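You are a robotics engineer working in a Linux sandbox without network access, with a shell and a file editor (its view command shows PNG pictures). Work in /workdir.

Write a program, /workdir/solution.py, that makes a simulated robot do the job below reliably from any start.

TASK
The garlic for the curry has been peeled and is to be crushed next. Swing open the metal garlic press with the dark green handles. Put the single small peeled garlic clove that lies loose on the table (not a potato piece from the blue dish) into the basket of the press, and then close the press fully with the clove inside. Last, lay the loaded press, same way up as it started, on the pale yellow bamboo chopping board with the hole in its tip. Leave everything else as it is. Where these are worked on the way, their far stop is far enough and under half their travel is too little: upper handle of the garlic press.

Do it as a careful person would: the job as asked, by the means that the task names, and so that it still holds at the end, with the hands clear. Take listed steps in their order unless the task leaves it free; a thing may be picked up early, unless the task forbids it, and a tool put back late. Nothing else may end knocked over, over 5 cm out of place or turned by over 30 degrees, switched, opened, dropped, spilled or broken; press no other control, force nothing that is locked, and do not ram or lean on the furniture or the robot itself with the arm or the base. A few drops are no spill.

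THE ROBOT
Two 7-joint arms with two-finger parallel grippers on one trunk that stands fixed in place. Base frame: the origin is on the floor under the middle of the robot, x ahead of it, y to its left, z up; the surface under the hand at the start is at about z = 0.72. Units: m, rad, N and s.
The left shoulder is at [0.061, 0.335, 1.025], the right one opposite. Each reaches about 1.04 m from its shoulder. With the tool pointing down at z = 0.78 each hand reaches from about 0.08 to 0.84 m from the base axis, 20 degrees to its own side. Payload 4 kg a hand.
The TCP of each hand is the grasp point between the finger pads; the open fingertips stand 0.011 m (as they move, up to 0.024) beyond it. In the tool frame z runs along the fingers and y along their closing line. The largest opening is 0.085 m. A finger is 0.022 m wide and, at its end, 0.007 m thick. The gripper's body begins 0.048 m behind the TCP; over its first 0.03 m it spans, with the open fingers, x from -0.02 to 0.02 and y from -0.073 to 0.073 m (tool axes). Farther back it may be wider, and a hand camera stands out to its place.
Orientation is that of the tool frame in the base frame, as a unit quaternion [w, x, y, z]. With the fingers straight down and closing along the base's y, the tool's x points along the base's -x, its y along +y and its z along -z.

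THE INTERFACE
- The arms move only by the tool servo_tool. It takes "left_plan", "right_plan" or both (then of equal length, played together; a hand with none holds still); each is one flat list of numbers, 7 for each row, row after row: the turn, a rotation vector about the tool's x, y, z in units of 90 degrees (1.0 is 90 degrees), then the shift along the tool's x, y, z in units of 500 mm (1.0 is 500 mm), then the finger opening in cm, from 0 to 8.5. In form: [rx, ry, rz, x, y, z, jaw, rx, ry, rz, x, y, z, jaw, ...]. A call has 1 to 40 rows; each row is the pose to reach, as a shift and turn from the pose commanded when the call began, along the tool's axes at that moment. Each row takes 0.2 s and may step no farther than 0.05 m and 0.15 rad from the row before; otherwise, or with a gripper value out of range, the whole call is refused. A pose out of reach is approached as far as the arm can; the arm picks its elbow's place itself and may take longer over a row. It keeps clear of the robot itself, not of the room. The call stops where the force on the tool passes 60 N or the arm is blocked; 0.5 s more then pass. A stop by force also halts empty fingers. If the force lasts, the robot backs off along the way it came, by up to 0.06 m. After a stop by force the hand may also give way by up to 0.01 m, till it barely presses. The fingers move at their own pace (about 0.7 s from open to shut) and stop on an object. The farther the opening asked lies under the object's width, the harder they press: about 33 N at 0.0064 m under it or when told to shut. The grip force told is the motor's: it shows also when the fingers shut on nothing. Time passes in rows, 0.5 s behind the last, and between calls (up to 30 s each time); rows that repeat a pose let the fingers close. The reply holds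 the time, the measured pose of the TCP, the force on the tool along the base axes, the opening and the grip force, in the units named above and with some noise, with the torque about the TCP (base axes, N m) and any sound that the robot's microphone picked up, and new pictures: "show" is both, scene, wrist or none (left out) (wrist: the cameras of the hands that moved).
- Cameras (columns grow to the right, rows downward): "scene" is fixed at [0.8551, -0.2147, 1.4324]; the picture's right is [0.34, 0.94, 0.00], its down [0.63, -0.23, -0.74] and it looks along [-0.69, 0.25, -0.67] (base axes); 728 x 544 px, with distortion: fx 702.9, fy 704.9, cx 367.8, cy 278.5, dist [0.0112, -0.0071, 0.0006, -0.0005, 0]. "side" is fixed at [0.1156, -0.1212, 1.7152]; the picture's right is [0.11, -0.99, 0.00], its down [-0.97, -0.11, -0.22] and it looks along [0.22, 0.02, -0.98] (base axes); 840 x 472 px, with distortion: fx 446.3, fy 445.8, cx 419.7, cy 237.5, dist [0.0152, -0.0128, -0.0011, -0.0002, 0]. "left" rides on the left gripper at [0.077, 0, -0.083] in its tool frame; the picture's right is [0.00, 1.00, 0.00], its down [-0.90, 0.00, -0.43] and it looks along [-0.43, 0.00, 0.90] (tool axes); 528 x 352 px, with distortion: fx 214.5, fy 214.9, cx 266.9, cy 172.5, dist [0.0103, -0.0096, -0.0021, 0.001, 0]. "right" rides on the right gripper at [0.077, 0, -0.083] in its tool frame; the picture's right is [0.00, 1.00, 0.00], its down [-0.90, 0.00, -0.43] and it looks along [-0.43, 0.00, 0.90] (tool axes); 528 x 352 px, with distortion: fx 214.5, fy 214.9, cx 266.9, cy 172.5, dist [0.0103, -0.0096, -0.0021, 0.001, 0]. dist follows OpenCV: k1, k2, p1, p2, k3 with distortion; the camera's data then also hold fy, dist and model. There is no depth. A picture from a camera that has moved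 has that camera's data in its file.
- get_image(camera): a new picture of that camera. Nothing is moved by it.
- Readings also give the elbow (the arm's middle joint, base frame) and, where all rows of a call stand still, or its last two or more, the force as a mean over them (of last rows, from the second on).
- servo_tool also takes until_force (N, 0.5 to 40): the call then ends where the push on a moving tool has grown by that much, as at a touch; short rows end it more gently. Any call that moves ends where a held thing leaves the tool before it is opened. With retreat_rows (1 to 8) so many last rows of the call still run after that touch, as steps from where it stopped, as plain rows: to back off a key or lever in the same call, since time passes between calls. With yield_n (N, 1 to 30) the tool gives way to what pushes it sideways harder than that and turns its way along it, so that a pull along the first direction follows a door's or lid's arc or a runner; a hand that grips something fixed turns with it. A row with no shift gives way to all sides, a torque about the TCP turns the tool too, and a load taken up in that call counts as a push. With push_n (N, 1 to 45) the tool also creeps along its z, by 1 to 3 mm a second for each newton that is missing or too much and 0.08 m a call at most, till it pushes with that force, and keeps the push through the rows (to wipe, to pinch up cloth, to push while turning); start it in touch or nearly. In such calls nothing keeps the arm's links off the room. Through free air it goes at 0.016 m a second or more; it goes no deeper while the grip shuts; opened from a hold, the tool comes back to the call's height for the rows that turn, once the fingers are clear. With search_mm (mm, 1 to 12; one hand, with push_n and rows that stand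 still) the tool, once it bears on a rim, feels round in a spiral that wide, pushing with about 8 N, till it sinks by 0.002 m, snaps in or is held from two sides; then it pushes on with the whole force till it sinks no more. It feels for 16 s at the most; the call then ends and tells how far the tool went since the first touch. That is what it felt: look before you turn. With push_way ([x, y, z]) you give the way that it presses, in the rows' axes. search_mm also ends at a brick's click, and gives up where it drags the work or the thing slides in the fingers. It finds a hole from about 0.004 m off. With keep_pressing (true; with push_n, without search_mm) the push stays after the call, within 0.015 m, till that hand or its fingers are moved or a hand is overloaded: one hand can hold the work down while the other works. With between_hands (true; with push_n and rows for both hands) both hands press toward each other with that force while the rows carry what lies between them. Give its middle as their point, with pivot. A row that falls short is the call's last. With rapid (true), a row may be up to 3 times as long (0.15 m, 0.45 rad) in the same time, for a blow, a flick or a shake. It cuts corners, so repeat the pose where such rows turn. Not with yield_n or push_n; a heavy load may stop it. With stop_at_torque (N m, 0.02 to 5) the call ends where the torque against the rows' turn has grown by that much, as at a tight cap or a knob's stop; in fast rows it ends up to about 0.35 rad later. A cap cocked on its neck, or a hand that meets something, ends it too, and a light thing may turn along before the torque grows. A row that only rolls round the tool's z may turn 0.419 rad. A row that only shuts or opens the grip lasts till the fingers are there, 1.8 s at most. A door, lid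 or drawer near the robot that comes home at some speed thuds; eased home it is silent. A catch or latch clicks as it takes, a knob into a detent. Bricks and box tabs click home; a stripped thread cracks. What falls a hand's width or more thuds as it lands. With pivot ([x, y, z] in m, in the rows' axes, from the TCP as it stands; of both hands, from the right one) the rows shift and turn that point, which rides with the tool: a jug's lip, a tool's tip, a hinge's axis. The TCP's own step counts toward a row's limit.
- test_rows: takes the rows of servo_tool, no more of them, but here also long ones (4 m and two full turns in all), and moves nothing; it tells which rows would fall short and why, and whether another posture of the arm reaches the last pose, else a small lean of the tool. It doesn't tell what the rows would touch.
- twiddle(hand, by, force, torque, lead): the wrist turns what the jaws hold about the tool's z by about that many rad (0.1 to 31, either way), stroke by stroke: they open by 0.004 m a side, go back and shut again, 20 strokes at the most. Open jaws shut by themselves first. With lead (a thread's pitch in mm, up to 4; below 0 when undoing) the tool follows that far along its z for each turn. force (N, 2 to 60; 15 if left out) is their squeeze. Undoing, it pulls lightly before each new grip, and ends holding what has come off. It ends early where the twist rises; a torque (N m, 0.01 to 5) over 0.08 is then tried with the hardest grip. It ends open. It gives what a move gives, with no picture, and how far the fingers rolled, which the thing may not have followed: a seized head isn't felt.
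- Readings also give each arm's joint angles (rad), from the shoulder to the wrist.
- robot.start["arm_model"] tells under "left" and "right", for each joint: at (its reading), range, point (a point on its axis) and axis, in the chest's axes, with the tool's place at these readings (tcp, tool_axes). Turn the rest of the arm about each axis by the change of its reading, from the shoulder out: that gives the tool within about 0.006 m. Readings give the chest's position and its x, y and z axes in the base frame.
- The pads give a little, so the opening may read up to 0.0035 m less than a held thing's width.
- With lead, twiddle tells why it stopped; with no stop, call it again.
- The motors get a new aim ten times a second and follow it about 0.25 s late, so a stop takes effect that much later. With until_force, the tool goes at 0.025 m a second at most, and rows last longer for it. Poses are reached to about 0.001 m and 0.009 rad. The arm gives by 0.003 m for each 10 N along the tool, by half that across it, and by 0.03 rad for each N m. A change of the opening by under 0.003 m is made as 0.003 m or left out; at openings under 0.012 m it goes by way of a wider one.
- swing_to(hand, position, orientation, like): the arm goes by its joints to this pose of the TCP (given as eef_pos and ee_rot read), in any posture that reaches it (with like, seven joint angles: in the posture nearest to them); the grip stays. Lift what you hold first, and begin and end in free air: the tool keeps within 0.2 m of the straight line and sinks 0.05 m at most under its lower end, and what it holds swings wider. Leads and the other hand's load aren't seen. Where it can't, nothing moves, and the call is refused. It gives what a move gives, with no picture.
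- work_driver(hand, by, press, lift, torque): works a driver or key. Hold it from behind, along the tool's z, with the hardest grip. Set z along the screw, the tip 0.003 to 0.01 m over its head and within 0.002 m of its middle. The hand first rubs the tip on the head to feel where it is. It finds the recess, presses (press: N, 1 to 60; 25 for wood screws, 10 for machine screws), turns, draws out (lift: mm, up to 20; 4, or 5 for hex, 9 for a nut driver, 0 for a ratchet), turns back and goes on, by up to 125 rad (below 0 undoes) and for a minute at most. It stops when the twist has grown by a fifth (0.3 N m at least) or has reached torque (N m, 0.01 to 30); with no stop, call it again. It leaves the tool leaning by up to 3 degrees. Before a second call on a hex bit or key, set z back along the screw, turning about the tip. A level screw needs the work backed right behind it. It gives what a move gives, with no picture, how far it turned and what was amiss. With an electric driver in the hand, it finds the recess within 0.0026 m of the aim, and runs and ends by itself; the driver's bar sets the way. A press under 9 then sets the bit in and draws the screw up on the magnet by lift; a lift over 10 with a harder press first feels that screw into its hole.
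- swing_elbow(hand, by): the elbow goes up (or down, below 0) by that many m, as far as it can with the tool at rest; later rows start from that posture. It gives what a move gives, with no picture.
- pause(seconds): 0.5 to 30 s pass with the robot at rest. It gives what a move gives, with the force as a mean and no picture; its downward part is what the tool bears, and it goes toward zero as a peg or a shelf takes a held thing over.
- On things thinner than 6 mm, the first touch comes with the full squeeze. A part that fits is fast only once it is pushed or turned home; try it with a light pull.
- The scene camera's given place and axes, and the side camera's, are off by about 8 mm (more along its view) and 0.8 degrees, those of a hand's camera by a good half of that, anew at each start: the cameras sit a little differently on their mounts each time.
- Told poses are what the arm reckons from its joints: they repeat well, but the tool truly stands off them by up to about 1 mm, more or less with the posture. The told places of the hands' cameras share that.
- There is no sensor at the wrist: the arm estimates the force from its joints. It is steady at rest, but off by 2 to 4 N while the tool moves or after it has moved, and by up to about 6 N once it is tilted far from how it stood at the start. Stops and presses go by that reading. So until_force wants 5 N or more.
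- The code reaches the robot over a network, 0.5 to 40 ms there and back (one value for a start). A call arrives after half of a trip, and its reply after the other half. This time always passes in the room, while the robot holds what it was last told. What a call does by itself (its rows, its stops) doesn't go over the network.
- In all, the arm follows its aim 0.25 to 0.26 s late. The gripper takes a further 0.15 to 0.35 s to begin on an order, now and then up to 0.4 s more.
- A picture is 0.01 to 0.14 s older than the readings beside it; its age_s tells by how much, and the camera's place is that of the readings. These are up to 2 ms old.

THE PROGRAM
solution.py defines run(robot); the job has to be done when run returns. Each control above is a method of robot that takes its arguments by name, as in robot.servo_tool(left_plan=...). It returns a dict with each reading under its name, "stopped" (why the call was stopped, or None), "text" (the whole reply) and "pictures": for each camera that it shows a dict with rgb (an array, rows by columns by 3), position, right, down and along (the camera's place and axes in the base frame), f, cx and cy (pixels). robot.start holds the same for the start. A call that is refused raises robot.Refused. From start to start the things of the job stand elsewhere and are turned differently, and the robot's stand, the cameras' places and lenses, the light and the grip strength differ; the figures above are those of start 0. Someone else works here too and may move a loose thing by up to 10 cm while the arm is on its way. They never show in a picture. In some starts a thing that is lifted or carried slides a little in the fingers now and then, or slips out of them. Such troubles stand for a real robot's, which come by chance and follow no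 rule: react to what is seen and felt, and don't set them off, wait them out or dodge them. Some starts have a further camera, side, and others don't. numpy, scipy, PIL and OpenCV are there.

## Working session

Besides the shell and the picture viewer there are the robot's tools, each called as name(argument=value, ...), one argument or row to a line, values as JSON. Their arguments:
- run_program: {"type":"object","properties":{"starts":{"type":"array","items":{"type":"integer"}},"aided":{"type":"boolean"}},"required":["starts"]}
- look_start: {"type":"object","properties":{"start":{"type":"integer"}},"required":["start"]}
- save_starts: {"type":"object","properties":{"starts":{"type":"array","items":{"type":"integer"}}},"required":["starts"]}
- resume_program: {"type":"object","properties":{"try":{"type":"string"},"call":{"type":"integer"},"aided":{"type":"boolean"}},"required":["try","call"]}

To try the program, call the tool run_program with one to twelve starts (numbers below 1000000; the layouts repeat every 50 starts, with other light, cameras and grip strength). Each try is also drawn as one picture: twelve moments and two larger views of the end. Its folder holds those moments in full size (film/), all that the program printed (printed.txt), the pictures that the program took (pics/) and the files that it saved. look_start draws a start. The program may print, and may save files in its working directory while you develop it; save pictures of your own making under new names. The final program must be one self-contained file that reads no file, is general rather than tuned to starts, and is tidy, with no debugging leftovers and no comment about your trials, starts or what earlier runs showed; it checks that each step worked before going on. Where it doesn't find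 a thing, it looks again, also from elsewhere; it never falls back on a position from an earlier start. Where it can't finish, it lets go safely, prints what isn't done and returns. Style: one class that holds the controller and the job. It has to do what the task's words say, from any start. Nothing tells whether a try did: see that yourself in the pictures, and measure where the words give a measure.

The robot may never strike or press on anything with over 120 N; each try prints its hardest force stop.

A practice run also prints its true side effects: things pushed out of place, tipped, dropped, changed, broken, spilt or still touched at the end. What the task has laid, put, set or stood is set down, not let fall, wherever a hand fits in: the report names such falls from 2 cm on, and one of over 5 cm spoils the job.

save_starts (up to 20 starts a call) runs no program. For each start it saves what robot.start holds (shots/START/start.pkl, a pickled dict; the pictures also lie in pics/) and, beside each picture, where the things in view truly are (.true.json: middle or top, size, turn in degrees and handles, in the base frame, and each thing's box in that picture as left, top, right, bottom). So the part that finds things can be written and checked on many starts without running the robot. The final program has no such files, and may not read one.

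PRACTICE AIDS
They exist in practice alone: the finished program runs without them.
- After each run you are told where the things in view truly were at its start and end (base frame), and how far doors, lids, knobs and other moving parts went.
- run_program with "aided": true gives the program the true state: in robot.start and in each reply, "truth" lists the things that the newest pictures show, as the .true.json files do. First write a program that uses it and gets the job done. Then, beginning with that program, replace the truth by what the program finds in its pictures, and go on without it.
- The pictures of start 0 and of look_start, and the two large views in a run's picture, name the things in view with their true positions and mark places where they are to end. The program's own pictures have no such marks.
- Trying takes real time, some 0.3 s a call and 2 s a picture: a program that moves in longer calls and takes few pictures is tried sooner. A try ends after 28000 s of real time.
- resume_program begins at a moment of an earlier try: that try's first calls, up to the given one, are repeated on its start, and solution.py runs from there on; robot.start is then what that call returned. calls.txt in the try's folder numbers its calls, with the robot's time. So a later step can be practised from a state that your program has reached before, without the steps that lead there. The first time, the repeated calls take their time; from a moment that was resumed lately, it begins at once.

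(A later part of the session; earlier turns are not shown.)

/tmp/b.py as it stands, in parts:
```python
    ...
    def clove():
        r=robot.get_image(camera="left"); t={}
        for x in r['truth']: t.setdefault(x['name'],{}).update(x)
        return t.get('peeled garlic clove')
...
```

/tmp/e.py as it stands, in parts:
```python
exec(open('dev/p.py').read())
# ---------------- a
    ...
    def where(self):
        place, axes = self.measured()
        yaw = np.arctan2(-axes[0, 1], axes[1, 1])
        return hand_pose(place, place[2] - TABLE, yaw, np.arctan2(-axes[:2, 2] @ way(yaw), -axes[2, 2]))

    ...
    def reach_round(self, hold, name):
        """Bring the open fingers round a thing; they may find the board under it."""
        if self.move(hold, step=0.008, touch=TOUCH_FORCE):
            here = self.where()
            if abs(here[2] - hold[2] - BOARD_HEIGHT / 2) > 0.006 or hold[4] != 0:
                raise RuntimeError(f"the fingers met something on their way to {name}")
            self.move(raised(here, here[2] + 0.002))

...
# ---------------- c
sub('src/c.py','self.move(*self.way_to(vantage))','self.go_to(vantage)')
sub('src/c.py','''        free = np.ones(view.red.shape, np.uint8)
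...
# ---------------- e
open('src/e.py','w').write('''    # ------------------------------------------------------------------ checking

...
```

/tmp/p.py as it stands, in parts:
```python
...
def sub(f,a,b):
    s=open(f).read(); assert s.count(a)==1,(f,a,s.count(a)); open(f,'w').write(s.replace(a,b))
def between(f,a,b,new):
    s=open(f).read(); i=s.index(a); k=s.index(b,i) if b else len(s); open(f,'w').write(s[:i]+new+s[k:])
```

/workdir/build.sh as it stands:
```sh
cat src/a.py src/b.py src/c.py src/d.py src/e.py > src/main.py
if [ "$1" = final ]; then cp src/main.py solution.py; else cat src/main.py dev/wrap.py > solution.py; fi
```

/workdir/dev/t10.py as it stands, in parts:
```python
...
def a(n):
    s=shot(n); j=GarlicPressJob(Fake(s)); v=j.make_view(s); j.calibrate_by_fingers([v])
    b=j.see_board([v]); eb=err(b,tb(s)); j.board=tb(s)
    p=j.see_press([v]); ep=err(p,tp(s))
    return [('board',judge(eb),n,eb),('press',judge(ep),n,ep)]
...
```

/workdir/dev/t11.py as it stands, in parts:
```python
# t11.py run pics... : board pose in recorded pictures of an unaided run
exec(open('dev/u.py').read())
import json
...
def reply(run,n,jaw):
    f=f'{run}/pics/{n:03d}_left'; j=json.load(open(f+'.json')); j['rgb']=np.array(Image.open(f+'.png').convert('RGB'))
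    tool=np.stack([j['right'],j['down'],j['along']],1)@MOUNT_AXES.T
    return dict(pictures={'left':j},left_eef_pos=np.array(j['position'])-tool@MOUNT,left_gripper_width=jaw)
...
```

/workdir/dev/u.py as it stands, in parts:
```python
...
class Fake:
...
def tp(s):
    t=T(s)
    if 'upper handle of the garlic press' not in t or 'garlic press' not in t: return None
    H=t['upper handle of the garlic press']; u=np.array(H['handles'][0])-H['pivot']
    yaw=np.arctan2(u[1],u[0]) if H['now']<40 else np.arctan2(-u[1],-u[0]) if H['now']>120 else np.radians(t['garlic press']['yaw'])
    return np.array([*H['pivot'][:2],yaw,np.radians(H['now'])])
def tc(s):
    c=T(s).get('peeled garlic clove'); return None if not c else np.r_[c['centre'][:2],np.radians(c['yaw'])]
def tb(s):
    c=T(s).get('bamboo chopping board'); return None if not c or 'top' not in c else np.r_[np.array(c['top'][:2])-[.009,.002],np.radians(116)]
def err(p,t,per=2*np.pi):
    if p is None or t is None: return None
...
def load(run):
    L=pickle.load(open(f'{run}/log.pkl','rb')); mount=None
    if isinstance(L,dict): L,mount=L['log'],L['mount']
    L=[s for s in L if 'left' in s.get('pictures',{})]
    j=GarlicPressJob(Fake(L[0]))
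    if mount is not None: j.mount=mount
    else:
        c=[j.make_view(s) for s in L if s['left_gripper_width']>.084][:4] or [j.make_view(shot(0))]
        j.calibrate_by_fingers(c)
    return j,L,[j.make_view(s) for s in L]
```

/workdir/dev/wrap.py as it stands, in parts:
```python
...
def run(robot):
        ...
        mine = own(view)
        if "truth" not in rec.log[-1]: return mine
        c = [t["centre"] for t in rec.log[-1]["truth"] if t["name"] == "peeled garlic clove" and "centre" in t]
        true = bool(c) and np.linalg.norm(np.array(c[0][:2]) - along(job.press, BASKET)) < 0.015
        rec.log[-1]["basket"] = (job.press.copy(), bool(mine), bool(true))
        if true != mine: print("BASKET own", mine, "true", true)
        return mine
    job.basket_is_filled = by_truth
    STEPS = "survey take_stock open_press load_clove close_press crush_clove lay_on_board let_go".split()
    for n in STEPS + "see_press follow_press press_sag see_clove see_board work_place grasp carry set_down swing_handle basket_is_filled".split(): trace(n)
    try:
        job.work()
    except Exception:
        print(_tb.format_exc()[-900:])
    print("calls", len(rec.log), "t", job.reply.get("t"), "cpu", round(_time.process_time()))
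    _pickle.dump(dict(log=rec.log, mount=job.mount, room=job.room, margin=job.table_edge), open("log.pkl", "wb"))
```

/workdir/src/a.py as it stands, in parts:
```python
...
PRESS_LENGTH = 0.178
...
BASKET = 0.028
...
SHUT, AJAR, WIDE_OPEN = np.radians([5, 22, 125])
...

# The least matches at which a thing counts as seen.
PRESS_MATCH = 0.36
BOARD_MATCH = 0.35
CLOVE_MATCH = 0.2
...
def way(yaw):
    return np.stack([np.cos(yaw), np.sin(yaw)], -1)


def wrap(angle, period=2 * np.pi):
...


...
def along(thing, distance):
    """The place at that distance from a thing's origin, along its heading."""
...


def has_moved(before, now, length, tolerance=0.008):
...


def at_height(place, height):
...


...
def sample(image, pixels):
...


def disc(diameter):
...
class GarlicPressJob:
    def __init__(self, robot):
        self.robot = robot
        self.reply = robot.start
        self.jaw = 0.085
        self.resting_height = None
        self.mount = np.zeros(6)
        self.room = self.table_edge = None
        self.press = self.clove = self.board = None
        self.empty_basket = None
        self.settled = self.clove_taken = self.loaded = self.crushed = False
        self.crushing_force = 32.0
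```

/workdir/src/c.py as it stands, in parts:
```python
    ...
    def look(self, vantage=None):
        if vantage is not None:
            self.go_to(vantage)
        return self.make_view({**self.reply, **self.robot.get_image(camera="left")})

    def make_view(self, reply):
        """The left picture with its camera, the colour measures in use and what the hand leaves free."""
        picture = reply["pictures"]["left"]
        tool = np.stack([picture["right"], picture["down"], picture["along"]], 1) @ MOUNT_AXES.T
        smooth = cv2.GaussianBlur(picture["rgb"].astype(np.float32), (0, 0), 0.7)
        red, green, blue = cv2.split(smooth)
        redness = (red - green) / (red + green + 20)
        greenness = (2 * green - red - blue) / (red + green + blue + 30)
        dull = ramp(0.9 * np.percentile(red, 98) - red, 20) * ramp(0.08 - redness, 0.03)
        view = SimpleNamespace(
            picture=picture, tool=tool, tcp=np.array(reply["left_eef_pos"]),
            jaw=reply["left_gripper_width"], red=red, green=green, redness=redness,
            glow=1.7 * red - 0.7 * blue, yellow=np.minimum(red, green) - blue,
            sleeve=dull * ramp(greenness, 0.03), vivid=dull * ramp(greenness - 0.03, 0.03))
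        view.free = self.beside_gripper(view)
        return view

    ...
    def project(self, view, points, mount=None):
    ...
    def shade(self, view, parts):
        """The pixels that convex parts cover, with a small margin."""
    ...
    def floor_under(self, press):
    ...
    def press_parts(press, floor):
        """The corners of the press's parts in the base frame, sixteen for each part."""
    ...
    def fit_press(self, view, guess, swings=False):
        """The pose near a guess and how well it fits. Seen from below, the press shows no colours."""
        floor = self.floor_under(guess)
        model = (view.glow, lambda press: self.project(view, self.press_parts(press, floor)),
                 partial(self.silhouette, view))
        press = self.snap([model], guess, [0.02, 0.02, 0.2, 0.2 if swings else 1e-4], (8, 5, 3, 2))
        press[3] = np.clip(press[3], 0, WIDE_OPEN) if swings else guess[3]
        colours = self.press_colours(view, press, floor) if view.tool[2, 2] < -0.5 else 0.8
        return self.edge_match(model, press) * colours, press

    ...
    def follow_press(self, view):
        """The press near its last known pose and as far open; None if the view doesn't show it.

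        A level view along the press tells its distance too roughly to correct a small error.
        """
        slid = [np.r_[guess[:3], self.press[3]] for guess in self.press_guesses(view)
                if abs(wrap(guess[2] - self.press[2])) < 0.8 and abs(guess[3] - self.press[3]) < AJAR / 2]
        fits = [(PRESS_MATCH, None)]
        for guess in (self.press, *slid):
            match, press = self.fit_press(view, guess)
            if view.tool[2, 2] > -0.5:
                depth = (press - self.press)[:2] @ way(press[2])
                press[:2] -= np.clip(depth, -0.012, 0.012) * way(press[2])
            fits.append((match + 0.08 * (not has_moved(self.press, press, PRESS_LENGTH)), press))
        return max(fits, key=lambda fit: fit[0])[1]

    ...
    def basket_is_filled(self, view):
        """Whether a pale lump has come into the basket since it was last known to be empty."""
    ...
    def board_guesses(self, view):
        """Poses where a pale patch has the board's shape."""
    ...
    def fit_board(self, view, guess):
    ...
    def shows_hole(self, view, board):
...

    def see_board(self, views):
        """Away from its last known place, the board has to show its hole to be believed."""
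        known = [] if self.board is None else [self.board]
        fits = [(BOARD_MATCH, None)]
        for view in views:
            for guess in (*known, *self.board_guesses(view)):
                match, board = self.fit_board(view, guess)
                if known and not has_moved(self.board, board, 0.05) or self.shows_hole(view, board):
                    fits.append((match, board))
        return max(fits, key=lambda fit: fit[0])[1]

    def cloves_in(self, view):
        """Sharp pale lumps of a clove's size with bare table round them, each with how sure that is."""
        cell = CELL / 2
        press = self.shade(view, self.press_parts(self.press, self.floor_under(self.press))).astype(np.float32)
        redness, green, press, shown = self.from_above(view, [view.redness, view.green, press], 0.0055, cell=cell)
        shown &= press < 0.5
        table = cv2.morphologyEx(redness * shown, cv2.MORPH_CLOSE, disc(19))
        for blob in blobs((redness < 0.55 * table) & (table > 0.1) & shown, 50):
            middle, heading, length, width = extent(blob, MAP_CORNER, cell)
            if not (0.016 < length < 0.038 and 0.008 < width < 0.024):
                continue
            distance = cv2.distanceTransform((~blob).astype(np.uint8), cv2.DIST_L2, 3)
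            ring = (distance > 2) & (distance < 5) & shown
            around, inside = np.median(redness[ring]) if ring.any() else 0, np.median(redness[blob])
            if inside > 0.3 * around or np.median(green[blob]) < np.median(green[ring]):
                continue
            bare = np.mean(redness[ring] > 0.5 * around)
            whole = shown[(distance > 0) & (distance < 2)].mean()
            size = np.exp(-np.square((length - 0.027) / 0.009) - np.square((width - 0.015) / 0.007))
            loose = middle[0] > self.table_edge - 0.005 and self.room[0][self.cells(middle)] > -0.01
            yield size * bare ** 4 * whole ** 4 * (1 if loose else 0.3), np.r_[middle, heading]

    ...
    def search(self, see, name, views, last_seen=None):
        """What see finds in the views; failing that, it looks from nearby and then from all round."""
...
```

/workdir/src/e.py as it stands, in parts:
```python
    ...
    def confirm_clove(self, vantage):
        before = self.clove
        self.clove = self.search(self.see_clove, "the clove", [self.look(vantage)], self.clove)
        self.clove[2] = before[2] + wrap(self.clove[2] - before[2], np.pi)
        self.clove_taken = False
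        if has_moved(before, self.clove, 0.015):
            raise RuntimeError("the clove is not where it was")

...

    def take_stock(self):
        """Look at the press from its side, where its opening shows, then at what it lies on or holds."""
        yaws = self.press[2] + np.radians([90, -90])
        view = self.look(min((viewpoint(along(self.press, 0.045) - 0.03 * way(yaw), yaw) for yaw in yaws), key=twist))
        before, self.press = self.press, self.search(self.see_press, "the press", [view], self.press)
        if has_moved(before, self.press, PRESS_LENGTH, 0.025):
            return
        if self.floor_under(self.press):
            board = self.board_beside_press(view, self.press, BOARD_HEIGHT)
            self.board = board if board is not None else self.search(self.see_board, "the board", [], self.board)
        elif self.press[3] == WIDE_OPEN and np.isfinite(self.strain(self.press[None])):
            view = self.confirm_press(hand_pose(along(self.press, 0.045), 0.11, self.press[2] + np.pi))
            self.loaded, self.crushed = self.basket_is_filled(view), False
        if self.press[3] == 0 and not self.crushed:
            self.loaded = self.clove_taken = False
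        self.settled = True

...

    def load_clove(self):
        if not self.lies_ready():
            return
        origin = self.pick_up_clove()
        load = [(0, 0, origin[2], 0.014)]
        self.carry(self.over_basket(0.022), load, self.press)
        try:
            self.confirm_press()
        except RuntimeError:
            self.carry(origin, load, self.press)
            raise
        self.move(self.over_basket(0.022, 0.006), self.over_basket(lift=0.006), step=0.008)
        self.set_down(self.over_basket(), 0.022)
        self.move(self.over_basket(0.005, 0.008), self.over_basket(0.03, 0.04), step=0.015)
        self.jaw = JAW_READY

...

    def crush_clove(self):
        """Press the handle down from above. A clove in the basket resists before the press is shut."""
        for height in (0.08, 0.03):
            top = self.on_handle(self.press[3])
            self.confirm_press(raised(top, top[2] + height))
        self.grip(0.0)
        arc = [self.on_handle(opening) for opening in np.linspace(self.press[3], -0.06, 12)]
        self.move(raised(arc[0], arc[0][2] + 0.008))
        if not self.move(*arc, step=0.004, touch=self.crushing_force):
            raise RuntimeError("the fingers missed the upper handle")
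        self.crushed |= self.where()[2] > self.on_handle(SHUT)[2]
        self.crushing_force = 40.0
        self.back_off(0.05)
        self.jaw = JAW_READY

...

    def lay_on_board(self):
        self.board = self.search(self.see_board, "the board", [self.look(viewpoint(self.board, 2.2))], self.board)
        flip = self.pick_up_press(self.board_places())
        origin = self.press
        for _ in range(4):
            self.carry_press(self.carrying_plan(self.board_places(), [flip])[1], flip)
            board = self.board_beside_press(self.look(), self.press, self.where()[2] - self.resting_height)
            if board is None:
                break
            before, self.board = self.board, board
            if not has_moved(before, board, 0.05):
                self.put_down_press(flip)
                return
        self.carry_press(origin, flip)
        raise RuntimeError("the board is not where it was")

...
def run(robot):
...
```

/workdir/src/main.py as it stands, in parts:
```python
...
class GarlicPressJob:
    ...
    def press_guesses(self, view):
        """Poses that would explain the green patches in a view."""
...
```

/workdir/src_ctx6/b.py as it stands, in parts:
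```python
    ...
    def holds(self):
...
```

View /tmp/sheet.png

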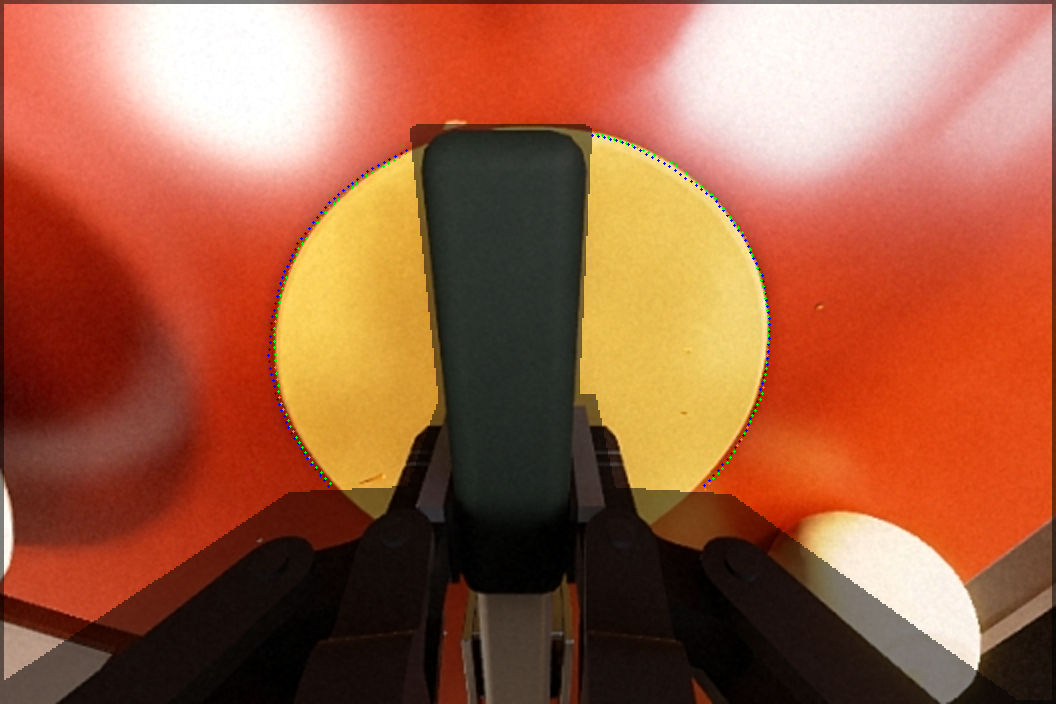

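```bash
cd /workdir && python3 - <<'E'
exec(open('dev/p.py').read())
between('src/c.py','    def see_board(self, views):','    def cloves_in','''    def see_board(self, views):
        """Without its hole in view the board tells no heading, and is believed only near its last known place."""
        known = [] if self.board is None else [self.board]
        fits = [(BOARD_MATCH, None)]
        for view in views:
            for guess in (*known, *self.board_guesses(view)):
                match, board = self.fit_board(view, guess)
                if self.shows_hole(view, board):
                    fits.append((match, board))
                elif known and not has_moved(self.board, board, 0, 0.02):
                    fits.append((match, np.r_[board[:2], self.board[2]]))
        return max(fits, key=lambda fit: fit[0])[1]

''')
sub('src/e.py',"            if not has_moved(before, board, 0.05):","            if not has_moved(before, board, 0):")
E
bash build.sh; cat > dev/t13.py <<'E'
# t13.py gainR gainG gainB runs... : margins of all picture checks on recorded aided runs
exec(open('dev/u.py').read())
from multiprocessing import Pool
import os
cv2.setNumThreads(1)
gain=np.array(list(map(float,sys.argv[1:4])))
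def cast(s):
    if (gain==1).all(): return s
    s=dict(s); p=dict(s['pictures']['left']); a=p['rgb'].astype(np.float32)
    p['rgb']=np.where(a>=253,np.maximum(a*gain,253),a*gain).clip(0,255).astype(np.uint8); s['pictures']={'left':p}; return s
def lump(j,view):
    across = np.arange(-11, 12)[:, None, None] * 0.001 * way(j.press[2] + np.pi / 2)
    pixels = j.project(view, at_height(along(j.press, BASKET + np.arange(-15, 16) * 0.001) + across, 0.012))
    green = sample(view.green, pixels)
    return ndimage.gaussian_filter(green + 2 * sample(view.yellow, pixels), 1.5) / np.median(green)
def one(run):
    D=pickle.load(open(run+'/log.pkl','rb')); L=D['log']; j=GarlicPressJob(Fake(L[0])); j.mount=D['mount']; j.room=D['room']; j.table_edge=D['margin']
    res=[]; empty=None; name=run[5:]; t=None; board=None
    for n,s in enumerate(L[:230]):
        if tb(s) is not None: board=tb(s)+[.003,.002,0]
        if 'left' not in s.get('pictures',{}): continue
        w=s.get('where','survey'); t=tp(s)
        if w=='survey' or t is None: continue
        if t[3]<0.02: t[3]=0
        if t[3]>2.1: t[3]=WIDE_OPEN
        j.reply=s; j.board=board; j.press=t.copy(); h=j.where(); v=j.make_view(cast(s)); held=s['left_gripper_width']<.03
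        if held and w=='lay_on_board':
            if L[n-1]['call']=='get_image':
                v.free[j.shade(v,j.press_parts(t,0.04))]=0; b=j.see_board([v])
                res.append(('board under',name,n,j.fit_board(v,board)[0],None if b is None else 1e3*np.linalg.norm(b[:2]-board[:2])))
            continue
        if 'basket' in s:
            j.press=s['basket'][0]; b=lump(j,v)
            if empty is None: empty=b
            else:
                c=b-empty; m=ndimage.minimum_filter(c-np.median(c),footprint=disc(5)).max()
                res.append(('basket full' if s['basket'][2] else 'basket empty',name,n,m,0))
                if not s['basket'][2]: empty=b
            j.press=t.copy()
        if h[2]>.24 and w=='lay_on_board' or w=='take_stock' and j.floor_under(t):
            if w=='take_stock': v.free[j.shade(v,j.press_parts(t,0.01))]=0
            b=j.see_board([v]); res.append(('board '+w,name,n,j.fit_board(v,board)[0],None if b is None else 1e3*np.linalg.norm(b[:2]-board[:2])))
            v=j.make_view(cast(s))
            if w!='take_stock': continue
        if w=='load_clove' and not held and tc(s) is not None and np.linalg.norm(tc(s)[:2]-h[:2])<.02:
            c=[x[0] for x in j.cloves_in(v) if np.linalg.norm(x[1][:2]-tc(s)[:2])<.008]
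            res.append((f'clove {h[2]:.2f}'.replace('0.08','0.07'),name,n,max(c,default=0),0)); continue
        if held and not (w=='load_clove' and s['left_gripper_width']<.018): continue
        m,p=j.fit_press(v,t); kind=f'press {w[:5]} h{round(h[2]/.04)*4} lean{round(h[4]):d} open{round(t[3])}'
        if w=='crush_clove': kind='press crush'
        if w=='take_stock' and h[2]>.24: kind='press stock high'
        res.append((kind,name,n,m,np.hypot(*err(p,t)[:2])))
    return res
with Pool(os.cpu_count()) as P: R=sum(P.map(one,sys.argv[4:]),[])
pickle.dump(R,open('/tmp/R.pkl','wb'))
for kind in sorted({x[0] for x in R}):
    r=sorted([x for x in R if x[0]==kind],key=lambda x:x[3])
    print(kind,len(r),np.percentile([x[3] for x in r],[0,3,10,50,100]).round(2).tolist(),'none',sum(x[4] is None for x in r),'err',round(max(x[4] or 0 for x in r)),[(x[1],x[2],round(float(x[3]),2)) for x in r[:3]])
E
time python3 dev/t13.py 1 1 1 runs/034_* runs/035_* runs/040_* runs/041_* runs/042_*
```

```text
basket empty 14 [0.05, 0.06, 0.07, 0.16, 0.27] none 0 err 0 [('041_start83', 127, 0.05), ('041_start108', 80, 0.07), ('041_start83', 166, 0.09)]
basket full 44 [0.47, 0.5, 0.6, 0.88, 1.44] none 0 err 0 [('042_start74', 95, 0.47), ('040_start31', 93, 0.48), ('034_start9', 113, 0.54)]
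board lay_on_board 65 [0.65, 0.73, 0.75, 0.81, 0.81] none 0 err 3 [('042_start117', 191, 0.65), ('042_start117', 157, 0.67), ('042_start51', 206, 0.73)]
board take_stock 73 [0.0, 0.44, 0.48, 0.65, 0.79] none 2 err 3 [('035_start22', 165, 0.0), ('035_start22', 200, 0.0), ('035_start22', 168, 0.44)]
board under 47 [0.26, 0.65, 0.72, 0.79, 0.84] none 1 err 4 [('042_start117', 175, 0.26), ('042_start65', 177, 0.64), ('042_start55', 171, 0.65)]
clove 0.07 49 [0.0, 0.0, 0.0, 0.82, 1.0] none 0 err 0 [('034_start36', 65, 0.0), ('034_start7', 67, 0.0), ('035_start21', 65, 0.0)]
clove 0.15 49 [0.62, 0.77, 0.81, 0.91, 0.99] none 0 err 0 [('041_start72', 126, 0.62), ('041_start83', 110, 0.76), ('034_start5', 63, 0.77)]
clove 0.25 10 [0.67, 0.71, 0.78, 0.88, 0.96] none 0 err 0 [('042_start117', 83, 0.67), ('040_start29', 79, 0.79), ('034_start36', 69, 0.8)]
press close h16 lean-1 open2 88 [0.4, 0.42, 0.44, 0.49, 0.61] none 0 err 8 [('041_start115', 149, 0.4), ('041_start83', 197, 0.4), ('042_start65', 116, 0.41)]
press crush 88 [0.29, 0.52, 0.58, 0.66, 0.71] none 0 err 6 [('041_start115', 163, 0.29), ('041_start115', 161, 0.47), ('035_start26', 102, 0.48)]
press lay_o h16 lean0 open0 65 [0.41, 0.44, 0.48, 0.58, 0.75] none 0 err 4 [('042_start117', 194, 0.41), ('040_start22', 118, 0.43), ('042_start117', 160, 0.44)]
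press lay_o h4 lean0 open0 59 [0.35, 0.37, 0.41, 0.65, 0.71] none 0 err 4 [('042_start55', 161, 0.35), ('042_start51', 214, 0.36), ('042_start55', 195, 0.37)]
press lay_o h8 lean0 open0 65 [0.38, 0.43, 0.53, 0.62, 0.77] none 0 err 3 [('042_start117', 162, 0.38), ('042_start65', 168, 0.43), ('040_start34', 127, 0.43)]
press load_ h16 lean0 open2 11 [0.52, 0.53, 0.57, 0.59, 0.68] none 0 err 2 [('041_start68', 76, 0.52), ('041_start72', 102, 0.57), ('034_start9', 66, 0.58)]
press load_ h24 lean0 open2 6 [0.57, 0.58, 0.59, 0.65, 0.72] none 0 err 2 [('041_start72', 91, 0.57), ('041_start115', 86, 0.62), ('041_start83', 135, 0.64)]
press load_ h4 lean0 open2 6 [0.59, 0.59, 0.59, 0.63, 0.65] none 0 err 2 [('041_start68', 81, 0.59), ('041_start115', 102, 0.6), ('034_start9', 71, 0.63)]
press load_ h8 lean0 open2 49 [0.47, 0.51, 0.57, 0.66, 0.72] none 0 err 3 [('041_start68', 78, 0.47), ('041_start68', 140, 0.5), ('034_start9', 68, 0.52)]
press open_ h16 lean0 open0 58 [0.37, 0.43, 0.48, 0.56, 0.65] none 0 err 4 [('042_start74', 19, 0.37), ('034_start4', 19, 0.42), ('040_start137', 19, 0.43)]
press open_ h4 lean0 open0 54 [0.36, 0.4, 0.53, 0.64, 0.72] none 0 err 3 [('040_start33', 24, 0.36), ('041_start83', 35, 0.4), ('040_start80', 24, 0.4)]
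press open_ h4 lean1 open0 44 [0.54, 0.54, 0.58, 0.65, 0.76] none 0 err 2 [('040_start39', 48, 0.54), ('041_start72', 48, 0.54), ('040_start33', 66, 0.55)]
press open_ h8 lean0 open0 58 [0.02, 0.28, 0.53, 0.61, 0.71] none 0 err 16 [('042_start65', 39, 0.02), ('040_start31', 21, 0.09), ('040_start137', 21, 0.36)]
press open_ h8 lean1 open0 45 [0.47, 0.51, 0.53, 0.6, 0.73] none 0 err 6 [('034_start36', 45, 0.47), ('040_start38', 45, 0.5), ('034_start14', 41, 0.52)]
press stock high 394 [0.0, 0.49, 0.55, 0.65, 0.79] none 0 err 11 [('035_start22', 165, 0.0), ('035_start22', 175, 0.0), ('035_start22', 200, 0.0)]
press take_ h12 lean0 open2 104 [0.32, 0.43, 0.47, 0.56, 0.71] none 0 err 3 [('041_start68', 61, 0.32), ('040_start31', 93, 0.43), ('042_start71', 73, 0.43)]
press take_ h20 lean0 open0 2 [0.27, 0.27, 0.27, 0.27, 0.28] none 0 err 2 [('035_start22', 168, 0.27), ('035_start22', 203, 0.28)]
real	0m26.528s
user	0m50.059s
sys	0m1.727s
```

```bash
cd /workdir && cat > dev/t14.py <<'E'
# t14.py runs... : scores with which follow_press would confirm a stale belief
exec(open('dev/u.py').read())
from multiprocessing import Pool
import os
cv2.setNumThreads(1)
def follow(self,view):
    slid = [np.r_[guess[:3], self.press[3]] for guess in self.press_guesses(view)
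            if abs(wrap(guess[2] - self.press[2])) < 0.8 and abs(guess[3] - self.press[3]) < AJAR / 2]
    fits=[]
    for guess in (self.press, *slid):
        match, press = self.fit_press(view, guess)
        if view.tool[2, 2] > -0.5:
            depth = (press - self.press)[:2] @ way(press[2])
            press[:2] -= np.clip(depth, -0.012, 0.012) * way(press[2])
        fits.append((match + 0.08 * (not has_moved(self.press, press, PRESS_LENGTH)), press))
    return max(fits, key=lambda fit: fit[0])
def one(run):
    rng=np.random.default_rng(len(run)+sum(map(ord,run)))
    D=pickle.load(open(run+'/log.pkl','rb')); L=D['log']; j=GarlicPressJob(Fake(L[0])); j.mount=D['mount']
    res=[]; name=run[5:]; board=None
    for n,s in enumerate(L[:160]):
        if tb(s) is not None: board=tb(s)+[.003,.002,0]
        if 'left' not in s.get('pictures',{}): continue
        w=s.get('where','survey'); t=tp(s)
        if w=='survey' or t is None: continue
        if t[3]<0.02: t[3]=0
        if t[3]>2.1: t[3]=WIDE_OPEN
        j.reply=s; j.board=board; h=j.where()
        if h[2]>.24 and w!='crush_clove' or s['left_gripper_width']<.03 or w=='load_clove': continue
        v=j.make_view(s); kind='level' if v.tool[2,2]>-.5 else 'down'
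        j.press=t+[.002,-.002,.01,0]; m,p=follow(j,v); res.append((kind,'true',m,name,n))
        for k in range(3):
            j.press=t+np.r_[rng.uniform(.03,.1)*way(rng.uniform(0,7)),rng.uniform(-.3,.3),0]
            m,p=follow(j,v)
            if has_moved(p,t,PRESS_LENGTH,.015) and not has_moved(j.press,p,PRESS_LENGTH,.025): res.append((kind,'stale',m,name,n))
            else: res.append((kind,'ok',m,name,n))
    return res
with Pool(os.cpu_count()) as P: R=sum(P.map(one,sys.argv[1:]),[])
for kind in ('down','level'):
    t=sorted(x[2:] for x in R if x[:2]==(kind,'true')); s=np.array([x[2] for x in R if x[:2]==(kind,'stale')]); N=sum(x[0]==kind and x[1]!='true' for x in R)
    print(kind,'true lowest',[(round(float(a),2),b,c) for a,b,c in t[:6]],'of',len(t)); print('  stale accepted of',N,{th:int((s>th).sum()) for th in (.2,.24,.28,.32,.36,.4)})
E
time python3 dev/t14.py runs/034_* runs/035_* runs/040_* runs/041_* runs/042_*
```

```text
down true lowest [(0.38, '040_start33', 24), (0.41, '040_start137', 21), (0.43, '040_start31', 21), (0.45, '042_start74', 19), (0.48, '040_start80', 24), (0.48, '041_start83', 53)] of 582
  stale accepted of 1746 {0.2: 0, 0.24: 0, 0.28: 0, 0.32: 0, 0.36: 0, 0.4: 0}
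level true lowest [(0.43, '034_start10', 88), (0.45, '040_start29', 108), (0.47, '040_start39', 91), (0.47, '040_start39', 88), (0.48, '041_start115', 149), (0.48, '041_start72', 158)] of 84
  stale accepted of 252 {0.2: 13, 0.24: 8, 0.28: 4, 0.32: 1, 0.36: 1, 0.4: 0}
real	1m24.777s
user	2m33.718s
sys	0m0.898s
```

```bash
cd /workdir && python3 - <<'E'
exec(open('dev/p.py').read())
sub('src/a.py','''# The least matches at which a thing counts as seen.
PRESS_MATCH = 0.36
''','''# The least matches at which a thing counts as seen. Less will do for the press where it is expected.
PRESS_MATCH = 0.36
EXPECTED_MATCH_FROM_ABOVE, EXPECTED_MATCH_FROM_BELOW = 0.24, 0.33
''')
sub('src/c.py','''        fits = [(PRESS_MATCH, None)]
        for guess in (self.press, *slid):
            match, press = self.fit_press(view, guess)
            if view.tool[2, 2] > -0.5:
''','''        fits = [(EXPECTED_MATCH_FROM_ABOVE if view.downward else EXPECTED_MATCH_FROM_BELOW, None)]
        for guess in (self.press, *slid):
            match, press = self.fit_press(view, guess)
            if not view.downward:
''')
sub('src/c.py',"if view.tool[2, 2] < -0.5 else 0.8","if view.downward else 0.8")
sub('src/c.py','''picture=picture, tool=tool, tcp=np.array(reply["left_eef_pos"]),''','''picture=picture, tool=tool, tcp=np.array(reply["left_eef_pos"]), downward=tool[2, 2] < -0.5,''')
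sub('src/b.py' if 'self.settled = self.clove_taken' in open('src/b.py').read() else 'src/a.py',
 "self.settled = self.clove_taken = self.loaded = self.crushed = False","self.settled = self.clove_taken = self.clove_missing = self.loaded = self.crushed = False")
sub('src/e.py','''        before = self.clove
        self.clove = self.search(self.see_clove, "the clove", [self.look(vantage)], self.clove)
        self.clove[2] = before[2] + wrap(self.clove[2] - before[2], np.pi)
        self.clove_taken = False
''','''        before, view = self.clove, self.look(vantage)
        self.clove_missing = self.clove_taken
        self.clove = self.search(self.see_clove, "the clove", [view], self.clove)
        self.clove[2] = before[2] + wrap(self.clove[2] - before[2], np.pi)
        self.clove_taken = self.clove_missing = False
''')
sub('src/e.py','''        """Look at the press from its side, where its opening shows, then at what it lies on or holds."""
''','''        """Look at the press from its side, where its opening shows, then at what it lies on or holds.

        A clove that was carried and is now found nowhere else counts as loaded until the crushing tells.
        """
''')
sub('src/e.py',"self.loaded, self.crushed = self.basket_is_filled(view), False","self.loaded, self.crushed = self.basket_is_filled(view) or self.clove_missing, False")
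sub('src/e.py',"            self.loaded = self.clove_taken = False\n","            self.loaded = self.clove_taken = self.clove_missing = False\n")
E
bash build.sh; awk 'length>120 {print FILENAME": "FNR": "length}' src/[a-e].py; cat dev/t10.py | head -40; cat dev/inject.py
```

```text
# single-view recognition: false results on shots and on recorded high views
exec(open('dev/u.py').read())
from multiprocessing import Pool
import os
cv2.setNumThreads(1)
def judge(e,tol=15):
    return 'none' if e is None else 'ok' if np.hypot(*e[:2])<tol and abs(e[2])<12 else 'WRONG'
def a(n):
    s=shot(n); j=GarlicPressJob(Fake(s)); v=j.make_view(s); j.calibrate_by_fingers([v])
    b=j.see_board([v]); eb=err(b,tb(s)); j.board=tb(s)
    p=j.see_press([v]); ep=err(p,tp(s))
    return [('board',judge(eb),n,eb),('press',judge(ep),n,ep)]
def b(run):
    D=pickle.load(open(run+'/log.pkl','rb')); L=D['log']; j=GarlicPressJob(Fake(L[0])); j.mount=D['mount']
    j.board=next(tb(s) for s in L if tb(s) is not None); res=[]; t=None
    for n,s in enumerate(L[:200]):
        t=tp(s) if tp(s) is not None else t
        if 'left' not in s.get('pictures',{}) or s['left_eef_pos'][2]<.96 or t is None: continue
        e=err(j.see_press([j.make_view(s)]),t); res.append(('blind',judge(e),(run[5:],n),e))
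    return res
with Pool(2) as P:
    R=sum(P.map(a,sorted(map(int,os.listdir('shots')))),[])+sum(P.map(b,sorted(glob.glob('runs/03[3-9]_start*'))),[])
print(Counter((r[0],r[1]) for r in R))
for r in R:
    if r[1]=='WRONG': print(r)
print([r[2] for r in R if r[:2]==('board','none')])


_carry = GarlicPressJob.carry
_done = set()


def _dropping(self, goal, load, open_press=None, has_slid=lambda: False):
    import random
    kind = "clove" if open_press is not None else "board" if self.crushed else "press"
    if kind in _done or kind not in KINDS:
        return _carry(self, goal, load, open_press, has_slid)
    _done.add(kind)
    rnd = random.Random(int(self.robot.start["pictures"]["left"]["rgb"].sum()) + len(kind))
    poses = self.path([self.where(), *self.route(goal, load, open_press)], 0.016)
    share = rnd.choice([1, 1, 0.9, 0.8]) if kind == "clove" else rnd.uniform(0.5, 0.9)
    self.move(*poses[:max(3, int(round(share * len(poses))))])
    jaw = self.jaw
    print("DROP", kind, round(share, 2), self.where().round(3))
    self.grip(0.03)
    self.grip(jaw)
    raise RuntimeError("the load has slipped")


GarlicPressJob.carry = _dropping
KINDS = ("press", "board")
_pick = GarlicPressJob.pick_up_press


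def _shifting(self, places):
    import random
    flip = _pick(self, places)
    if "board" in _done and "shift" not in _done:
        _done.add("shift")
        offset = random.Random(int(self.robot.start["pictures"]["left"]["rgb"].sum())).choice([(0.02, 0.08, 0.3), (-0.04, -0.07, -0.3), (0.07, 0.04, 0.2)])
        print("SHIFT", offset)
        self.board = self.board + offset
    return flip


GarlicPressJob.pick_up_press = _shifting
```

```bash
cd /workdir && cat > dev/t15.py <<'E'
# t15.py runs... : would a wrong lump pass for the clove if the clove were gone?
exec(open('dev/u.py').read())
from multiprocessing import Pool
import os
cv2.setNumThreads(1)
def one(run):
    D=pickle.load(open(run+'/log.pkl','rb')); L=D['log']; j=GarlicPressJob(Fake(L[0])); j.mount=D['mount']; j.room=D['room']; j.table_edge=D['margin']
    j.board=next(tb(s) for s in L if tb(s) is not None); out=[]; c=t=None
    for n,s in enumerate(L[:170]):
        t=tp(s) if tp(s) is not None else t; c=tc(s) if tc(s) is not None else c
        if 'left' not in s.get('pictures',{}) or s['left_eef_pos'][2]<.85 or t is None or c is None: continue
        j.press=t; v=j.make_view(s)
        if not v.downward: continue
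        for sure,l in j.cloves_in(v):
            if sure>0.1 and np.linalg.norm(l[:2]-c[:2])>.012: out.append((round(float(sure),2),n,(l[:2]-j.board[:2]).round(3).tolist()))
    return run[5:],out
with Pool(2) as P:
    for r,o in P.map(one,sys.argv[1:]):
        if o: print(r,o[:8])
E
time python3 dev/t15.py runs/034_* runs/035_* runs/040_* runs/041_* runs/042_*
```

```text
034_start10 [(0.2, 0, [0.162, -0.132]), (0.21, 0, [0.32, -0.217]), (0.53, 4, [0.131, -0.108]), (0.95, 7, [0.231, -0.374]), (0.22, 10, [0.072, -0.191]), (0.17, 10, [0.147, -0.382]), (0.11, 13, [0.062, -0.208]), (0.12, 16, [0.18, -0.1])]
034_start13 [(0.27, 0, [0.111, -0.105]), (0.13, 0, [0.144, -0.282]), (0.21, 0, [0.161, -0.138]), (0.19, 4, [0.181, -0.14]), (0.47, 4, [0.323, -0.218]), (0.19, 103, [-0.251, -0.231]), (0.22, 119, [-0.251, -0.277]), (0.15, 119, [-0.098, -0.339])]
034_start14 [(0.29, 0, [0.083, -0.129]), (0.19, 0, [0.112, -0.111]), (0.2, 0, [0.288, -0.555]), (0.34, 4, [0.185, -0.138]), (0.76, 7, [0.236, -0.368]), (0.15, 38, [-0.249, -0.087]), (0.13, 67, [-0.249, -0.086]), (0.13, 81, [-0.249, -0.082])]
034_start3 [(0.17, 7, [-0.038, 0.095]), (0.17, 61, [-0.082, -0.384]), (0.13, 104, [-0.245, -0.134]), (0.14, 120, [0.094, -0.098]), (0.14, 123, [-0.042, 0.094]), (0.21, 123, [0.245, -0.04]), (0.15, 147, [0.089, -0.118])]
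034_start36 [(0.24, 0, [0.112, -0.112]), (0.12, 0, [0.143, -0.292]), (0.19, 0, [0.295, -0.432]), (0.16, 16, [0.167, -0.105]), (0.48, 42, [0.074, -0.109]), (0.12, 69, [-0.034, 0.099]), (0.16, 69, [0.028, -0.222]), (0.31, 106, [0.072, -0.109])]
034_start4 [(0.19, 0, [0.075, -0.125]), (0.22, 0, [0.108, -0.108]), (0.12, 0, [0.141, -0.288]), (0.12, 0, [0.158, -0.14]), (0.34, 0, [0.289, -0.559]), (0.2, 0, [0.288, -0.622]), (0.39, 7, [0.237, -0.37]), (0.1, 10, [0.07, -0.192])]
034_start5 [(0.16, 0, [0.078, -0.127]), (0.17, 0, [0.112, -0.11]), (0.27, 0, [0.26, -0.081]), (0.14, 0, [0.285, -0.555]), (0.2, 0, [0.296, -0.431]), (0.33, 10, [0.071, -0.191]), (0.14, 13, [0.071, -0.191]), (0.13, 16, [0.177, -0.104])]
034_start6 [(0.19, 13, [0.072, -0.188]), (0.54, 19, [0.153, -0.068]), (0.28, 79, [0.1, -0.081]), (0.46, 114, [0.062, -0.12]), (0.57, 114, [0.093, -0.097])]
034_start7 [(0.16, 13, [0.077, -0.274]), (0.79, 19, [-0.247, -0.128]), (0.2, 19, [-0.246, -0.198]), (0.15, 71, [0.152, -0.118]), (0.15, 123, [0.094, -0.098]), (0.12, 126, [-0.042, 0.094])]
034_start9 [(0.17, 7, [0.138, -0.083]), (0.22, 19, [-0.238, -0.26]), (0.22, 40, [-0.248, -0.069]), (0.1, 54, [-0.25, -0.07]), (0.28, 63, [-0.25, -0.073]), (0.17, 83, [-0.248, -0.07]), (0.38, 134, [0.246, -0.049]), (0.14, 148, [-0.042, 0.092])]
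035_start18 [(0.43, 0, [0.168, -0.137]), (0.36, 4, [0.184, -0.139]), (0.1, 44, [-0.123, -0.502]), (0.11, 58, [0.071, -0.188]), (0.1, 101, [0.099, -0.084])]
035_start19 [(0.21, 0, [0.111, -0.11]), (0.17, 13, [0.065, -0.21]), (0.18, 13, [0.071, -0.188]), (0.11, 19, [0.023, 0.265]), (0.3, 113, [0.063, -0.118]), (0.43, 113, [0.094, -0.097]), (0.17, 138, [0.09, -0.119])]
035_start20 [(0.3, 4, [0.185, -0.139]), (0.1, 10, [0.076, -0.103]), (0.17, 13, [0.072, -0.188]), (0.16, 13, [0.096, -0.103]), (0.14, 19, [0.07, -0.197]), (0.16, 61, [-0.122, -0.382]), (0.5, 61, [0.251, -0.371]), (0.15, 101, [0.271, -0.066])]
035_start21 [(0.25, 0, [0.166, -0.131]), (0.15, 42, [0.062, -0.129]), (0.15, 107, [0.061, -0.128]), (0.13, 120, [0.061, -0.127]), (0.23, 123, [0.064, -0.12]), (0.4, 123, [0.095, -0.098]), (0.14, 152, [0.091, -0.119])]
035_start22 [(0.16, 0, [0.162, -0.136]), (0.13, 0, [0.315, -0.4]), (0.17, 4, [0.178, -0.138]), (0.26, 7, [0.185, -0.112]), (0.49, 102, [0.272, -0.065]), (0.3, 104, [0.276, -0.063]), (0.16, 115, [0.095, -0.098]), (0.56, 118, [-0.25, -0.184])]
035_start24 [(0.22, 0, [0.11, -0.11]), (0.12, 10, [0.1, -0.252]), (0.11, 40, [0.047, -0.254]), (0.11, 97, [0.097, -0.086]), (0.11, 100, [0.173, -0.194]), (0.21, 102, [0.05, -0.197]), (0.12, 132, [0.097, -0.085]), (0.11, 162, [0.089, -0.121])]
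035_start25 [(0.11, 7, [-0.327, -0.129]), (0.32, 7, [0.295, -0.432]), (0.25, 44, [-0.235, -0.301]), (0.12, 44, [0.101, -0.082]), (0.27, 58, [-0.234, -0.304]), (0.3, 82, [-0.234, -0.304]), (0.24, 101, [-0.234, -0.3]), (0.12, 101, [0.101, -0.082])]
035_start26 [(0.17, 0, [0.107, -0.107]), (0.28, 0, [0.26, -0.082]), (0.24, 0, [0.285, -0.556]), (0.48, 61, [0.255, -0.19]), (0.19, 100, [-0.332, -0.184]), (0.15, 102, [0.272, -0.066]), (0.15, 113, [0.093, -0.098]), (0.68, 129, [-0.249, -0.113])]
035_start27 [(0.19, 16, [0.069, -0.191]), (0.17, 40, [-0.249, -0.095]), (0.18, 54, [-0.249, -0.094]), (0.16, 61, [-0.092, -0.346]), (0.24, 61, [0.237, -0.382]), (0.32, 67, [-0.247, -0.275]), (0.16, 105, [0.245, -0.041]), (0.11, 143, [0.089, -0.117])]
035_start28 [(0.18, 13, [-0.25, -0.071]), (0.71, 16, [0.23, -0.366]), (0.14, 19, [-0.046, 0.092]), (0.14, 117, [0.094, -0.099]), (0.2, 120, [0.245, -0.041]), (0.14, 144, [0.09, -0.118])]
040_start114 [(0.11, 19, [0.033, -0.228]), (0.15, 98, [0.272, -0.065]), (0.13, 100, [0.274, -0.065]), (0.22, 111, [0.094, -0.098]), (0.18, 114, [0.273, -0.067])]
040_start132 [(0.15, 0, [0.111, -0.113]), (0.2, 0, [0.157, -0.144]), (0.1, 4, [-0.322, -0.014]), (0.15, 103, [-0.042, 0.093]), (0.27, 116, [0.063, -0.119]), (0.61, 116, [0.093, -0.098]), (0.12, 143, [0.092, -0.121])]
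040_start137 [(0.11, 0, [-0.235, -0.241]), (0.4, 0, [0.165, -0.137]), (0.25, 7, [0.297, -0.432]), (0.16, 16, [0.172, -0.103]), (0.1, 19, [0.122, -0.127]), (0.12, 109, [0.271, -0.064]), (0.26, 111, [0.274, -0.062]), (0.15, 122, [0.095, -0.098])]
040_start22 [(0.17, 0, [0.162, -0.136]), (0.13, 0, [0.315, -0.4]), (0.16, 4, [0.178, -0.137]), (0.24, 7, [0.183, -0.112]), (0.14, 102, [-0.043, 0.095]), (0.27, 102, [0.271, -0.064]), (0.1, 104, [-0.04, 0.099]), (0.18, 115, [0.095, -0.099])]
040_start29 [(0.21, 0, [0.107, -0.107]), (0.14, 0, [0.16, -0.139]), (0.2, 0, [0.289, -0.558]), (0.19, 0, [0.297, -0.487]), (0.3, 4, [0.134, -0.11]), (0.1, 19, [0.263, -0.039]), (0.7, 22, [0.264, -0.061]), (0.68, 25, [0.269, -0.061])]
040_start31 [(0.12, 4, [-0.04, 0.093]), (0.11, 10, [-0.248, -0.296]), (0.18, 13, [-0.25, -0.002]), (0.48, 27, [0.246, -0.049]), (0.11, 90, [0.098, -0.085]), (0.12, 122, [0.098, -0.085]), (0.13, 150, [0.089, -0.116])]
040_start33 [(0.32, 0, [0.171, -0.136]), (0.13, 60, [-0.249, -0.197]), (0.1, 98, [-0.249, -0.197]), (0.1, 122, [-0.044, 0.094]), (0.36, 122, [0.245, -0.048]), (0.12, 130, [-0.249, -0.196]), (0.21, 133, [0.094, -0.099]), (0.11, 136, [-0.044, 0.092])]
040_start34 [(0.13, 0, [0.288, -0.621]), (0.12, 7, [0.177, -0.198]), (0.1, 10, [0.103, -0.256]), (0.2, 109, [0.272, -0.064]), (0.25, 125, [-0.044, 0.093]), (0.23, 125, [0.272, -0.067]), (0.14, 139, [0.274, -0.068]), (0.14, 165, [0.089, -0.116])]
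040_start35 [(0.27, 7, [0.246, -0.047]), (0.56, 10, [-0.25, -0.135]), (0.12, 16, [-0.292, -0.236]), (0.11, 16, [-0.249, -0.296]), (0.21, 42, [-0.249, -0.182]), (0.21, 42, [-0.249, -0.092]), (0.37, 56, [-0.248, -0.179]), (0.16, 56, [-0.249, -0.089])]
040_start38 [(0.13, 0, [0.148, -0.285]), (0.15, 4, [0.185, -0.137]), (0.63, 7, [0.238, -0.368]), (0.46, 108, [0.037, -0.155]), (0.26, 108, [0.271, -0.066]), (0.12, 121, [0.066, -0.121]), (0.26, 121, [0.095, -0.099]), (0.22, 124, [0.042, -0.153])]
040_start39 [(0.15, 0, [0.164, -0.132]), (0.96, 0, [0.214, -0.391]), (0.11, 10, [0.071, -0.189]), (0.11, 103, [0.196, -0.109]), (0.42, 103, [0.27, -0.068]), (0.18, 116, [0.094, -0.098]), (0.1, 145, [0.089, -0.117])]
040_start80 [(0.2, 0, [0.108, -0.106]), (0.14, 0, [0.142, -0.284]), (0.2, 0, [0.157, -0.138]), (0.16, 0, [0.296, -0.427]), (0.3, 4, [0.18, -0.136]), (0.51, 19, [0.144, -0.065]), (0.27, 54, [0.075, -0.107]), (0.15, 78, [0.076, -0.107])]
041_start108 [(0.48, 0, [0.164, -0.133]), (0.15, 42, [0.051, -0.259]), (0.15, 56, [0.05, -0.259]), (0.15, 77, [0.051, -0.259]), (0.17, 92, [0.05, -0.259]), (0.29, 122, [0.049, -0.259]), (0.2, 141, [0.049, -0.258]), (0.12, 144, [-0.249, -0.236])]
041_start115 [(0.22, 4, [0.182, -0.138]), (0.29, 61, [0.265, -0.369]), (0.32, 82, [0.267, -0.369]), (0.4, 82, [0.296, -0.431]), (0.48, 86, [0.069, -0.192]), (0.26, 97, [0.003, -0.204]), (0.32, 97, [0.249, -0.045]), (0.29, 161, [0.249, -0.044])]
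041_start60 [(0.24, 0, [0.11, -0.106]), (0.28, 4, [0.128, -0.111]), (0.12, 7, [0.154, -0.264]), (0.21, 10, [0.07, -0.191]), (0.43, 16, [0.268, -0.061]), (0.2, 97, [0.269, -0.064]), (0.35, 97, [0.318, -0.212]), (0.23, 99, [-0.252, -0.2])]
041_start68 [(0.37, 0, [0.086, -0.13]), (0.25, 0, [0.11, -0.112]), (0.16, 4, [0.181, -0.138]), (0.13, 10, [0.073, -0.102]), (0.19, 13, [0.07, -0.188]), (0.15, 16, [-0.288, -0.309]), (0.21, 16, [-0.253, -0.224]), (0.28, 44, [0.045, -0.254])]
041_start72 [(0.3, 0, [0.289, -0.557]), (0.1, 4, [0.178, -0.136]), (0.23, 7, [0.185, -0.109]), (0.39, 16, [0.153, -0.253]), (0.24, 16, [0.179, -0.103]), (0.36, 16, [0.271, -0.063]), (0.11, 56, [-0.031, 0.098]), (0.12, 77, [0.133, -0.113])]
041_start83 [(0.6, 30, [-0.245, -0.286]), (0.13, 66, [-0.126, -0.48]), (0.14, 66, [-0.048, 0.09]), (0.15, 89, [-0.25, -0.1]), (0.11, 89, [-0.25, -0.193]), (0.1, 103, [-0.249, -0.097]), (0.12, 124, [-0.25, -0.193]), (0.13, 131, [0.245, -0.034])]
042_start117 [(0.19, 0, [0.116, -0.11]), (0.15, 4, [-0.086, -0.388]), (0.29, 34, [-0.248, -0.284]), (0.43, 34, [-0.246, -0.203]), (0.9, 37, [0.273, -0.384]), (0.2, 77, [0.195, -0.43]), (0.28, 124, [0.276, -0.063]), (0.12, 157, [0.095, -0.098])]
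042_start51 [(0.33, 0, [0.111, -0.107]), (0.14, 0, [0.143, -0.286]), (0.14, 0, [0.297, -0.486]), (0.11, 4, [-0.043, 0.09]), (0.45, 4, [0.186, -0.132]), (0.11, 16, [0.156, -0.102]), (0.12, 19, [-0.044, 0.094]), (0.19, 19, [0.297, -0.483])]
042_start55 [(0.28, 0, [0.111, -0.108]), (0.11, 4, [-0.327, -0.067]), (0.13, 7, [-0.329, -0.233]), (0.1, 7, [-0.064, -0.518]), (0.11, 10, [-0.118, -0.537]), (0.11, 10, [0.072, -0.191]), (0.16, 34, [-0.248, -0.126]), (0.19, 118, [0.272, -0.065])]
042_start65 [(0.19, 0, [0.108, -0.104]), (0.19, 0, [0.259, -0.081]), (0.25, 0, [0.288, -0.557]), (0.16, 4, [-0.086, -0.395]), (0.13, 4, [0.267, -0.075]), (0.12, 7, [-0.086, -0.386]), (0.13, 67, [-0.248, -0.101]), (0.14, 81, [-0.247, -0.099])]
042_start71 [(0.34, 0, [0.165, -0.133]), (0.19, 0, [0.284, -0.552]), (0.23, 4, [0.185, -0.139]), (0.13, 16, [0.177, -0.362]), (0.14, 16, [0.181, -0.102]), (0.15, 77, [-0.327, -0.297]), (0.14, 132, [0.095, -0.098]), (0.15, 149, [0.095, -0.098])]
042_start74 [(0.15, 0, [0.111, -0.109]), (0.13, 0, [0.156, -0.139]), (0.25, 0, [0.261, -0.081]), (0.23, 0, [0.287, -0.555]), (0.1, 4, [0.178, -0.212]), (0.14, 7, [0.176, -0.195]), (0.14, 13, [0.07, -0.185]), (0.17, 19, [-0.114, -0.421])]
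real	0m26.546s
user	0m42.331s
sys	0m5.480s
```

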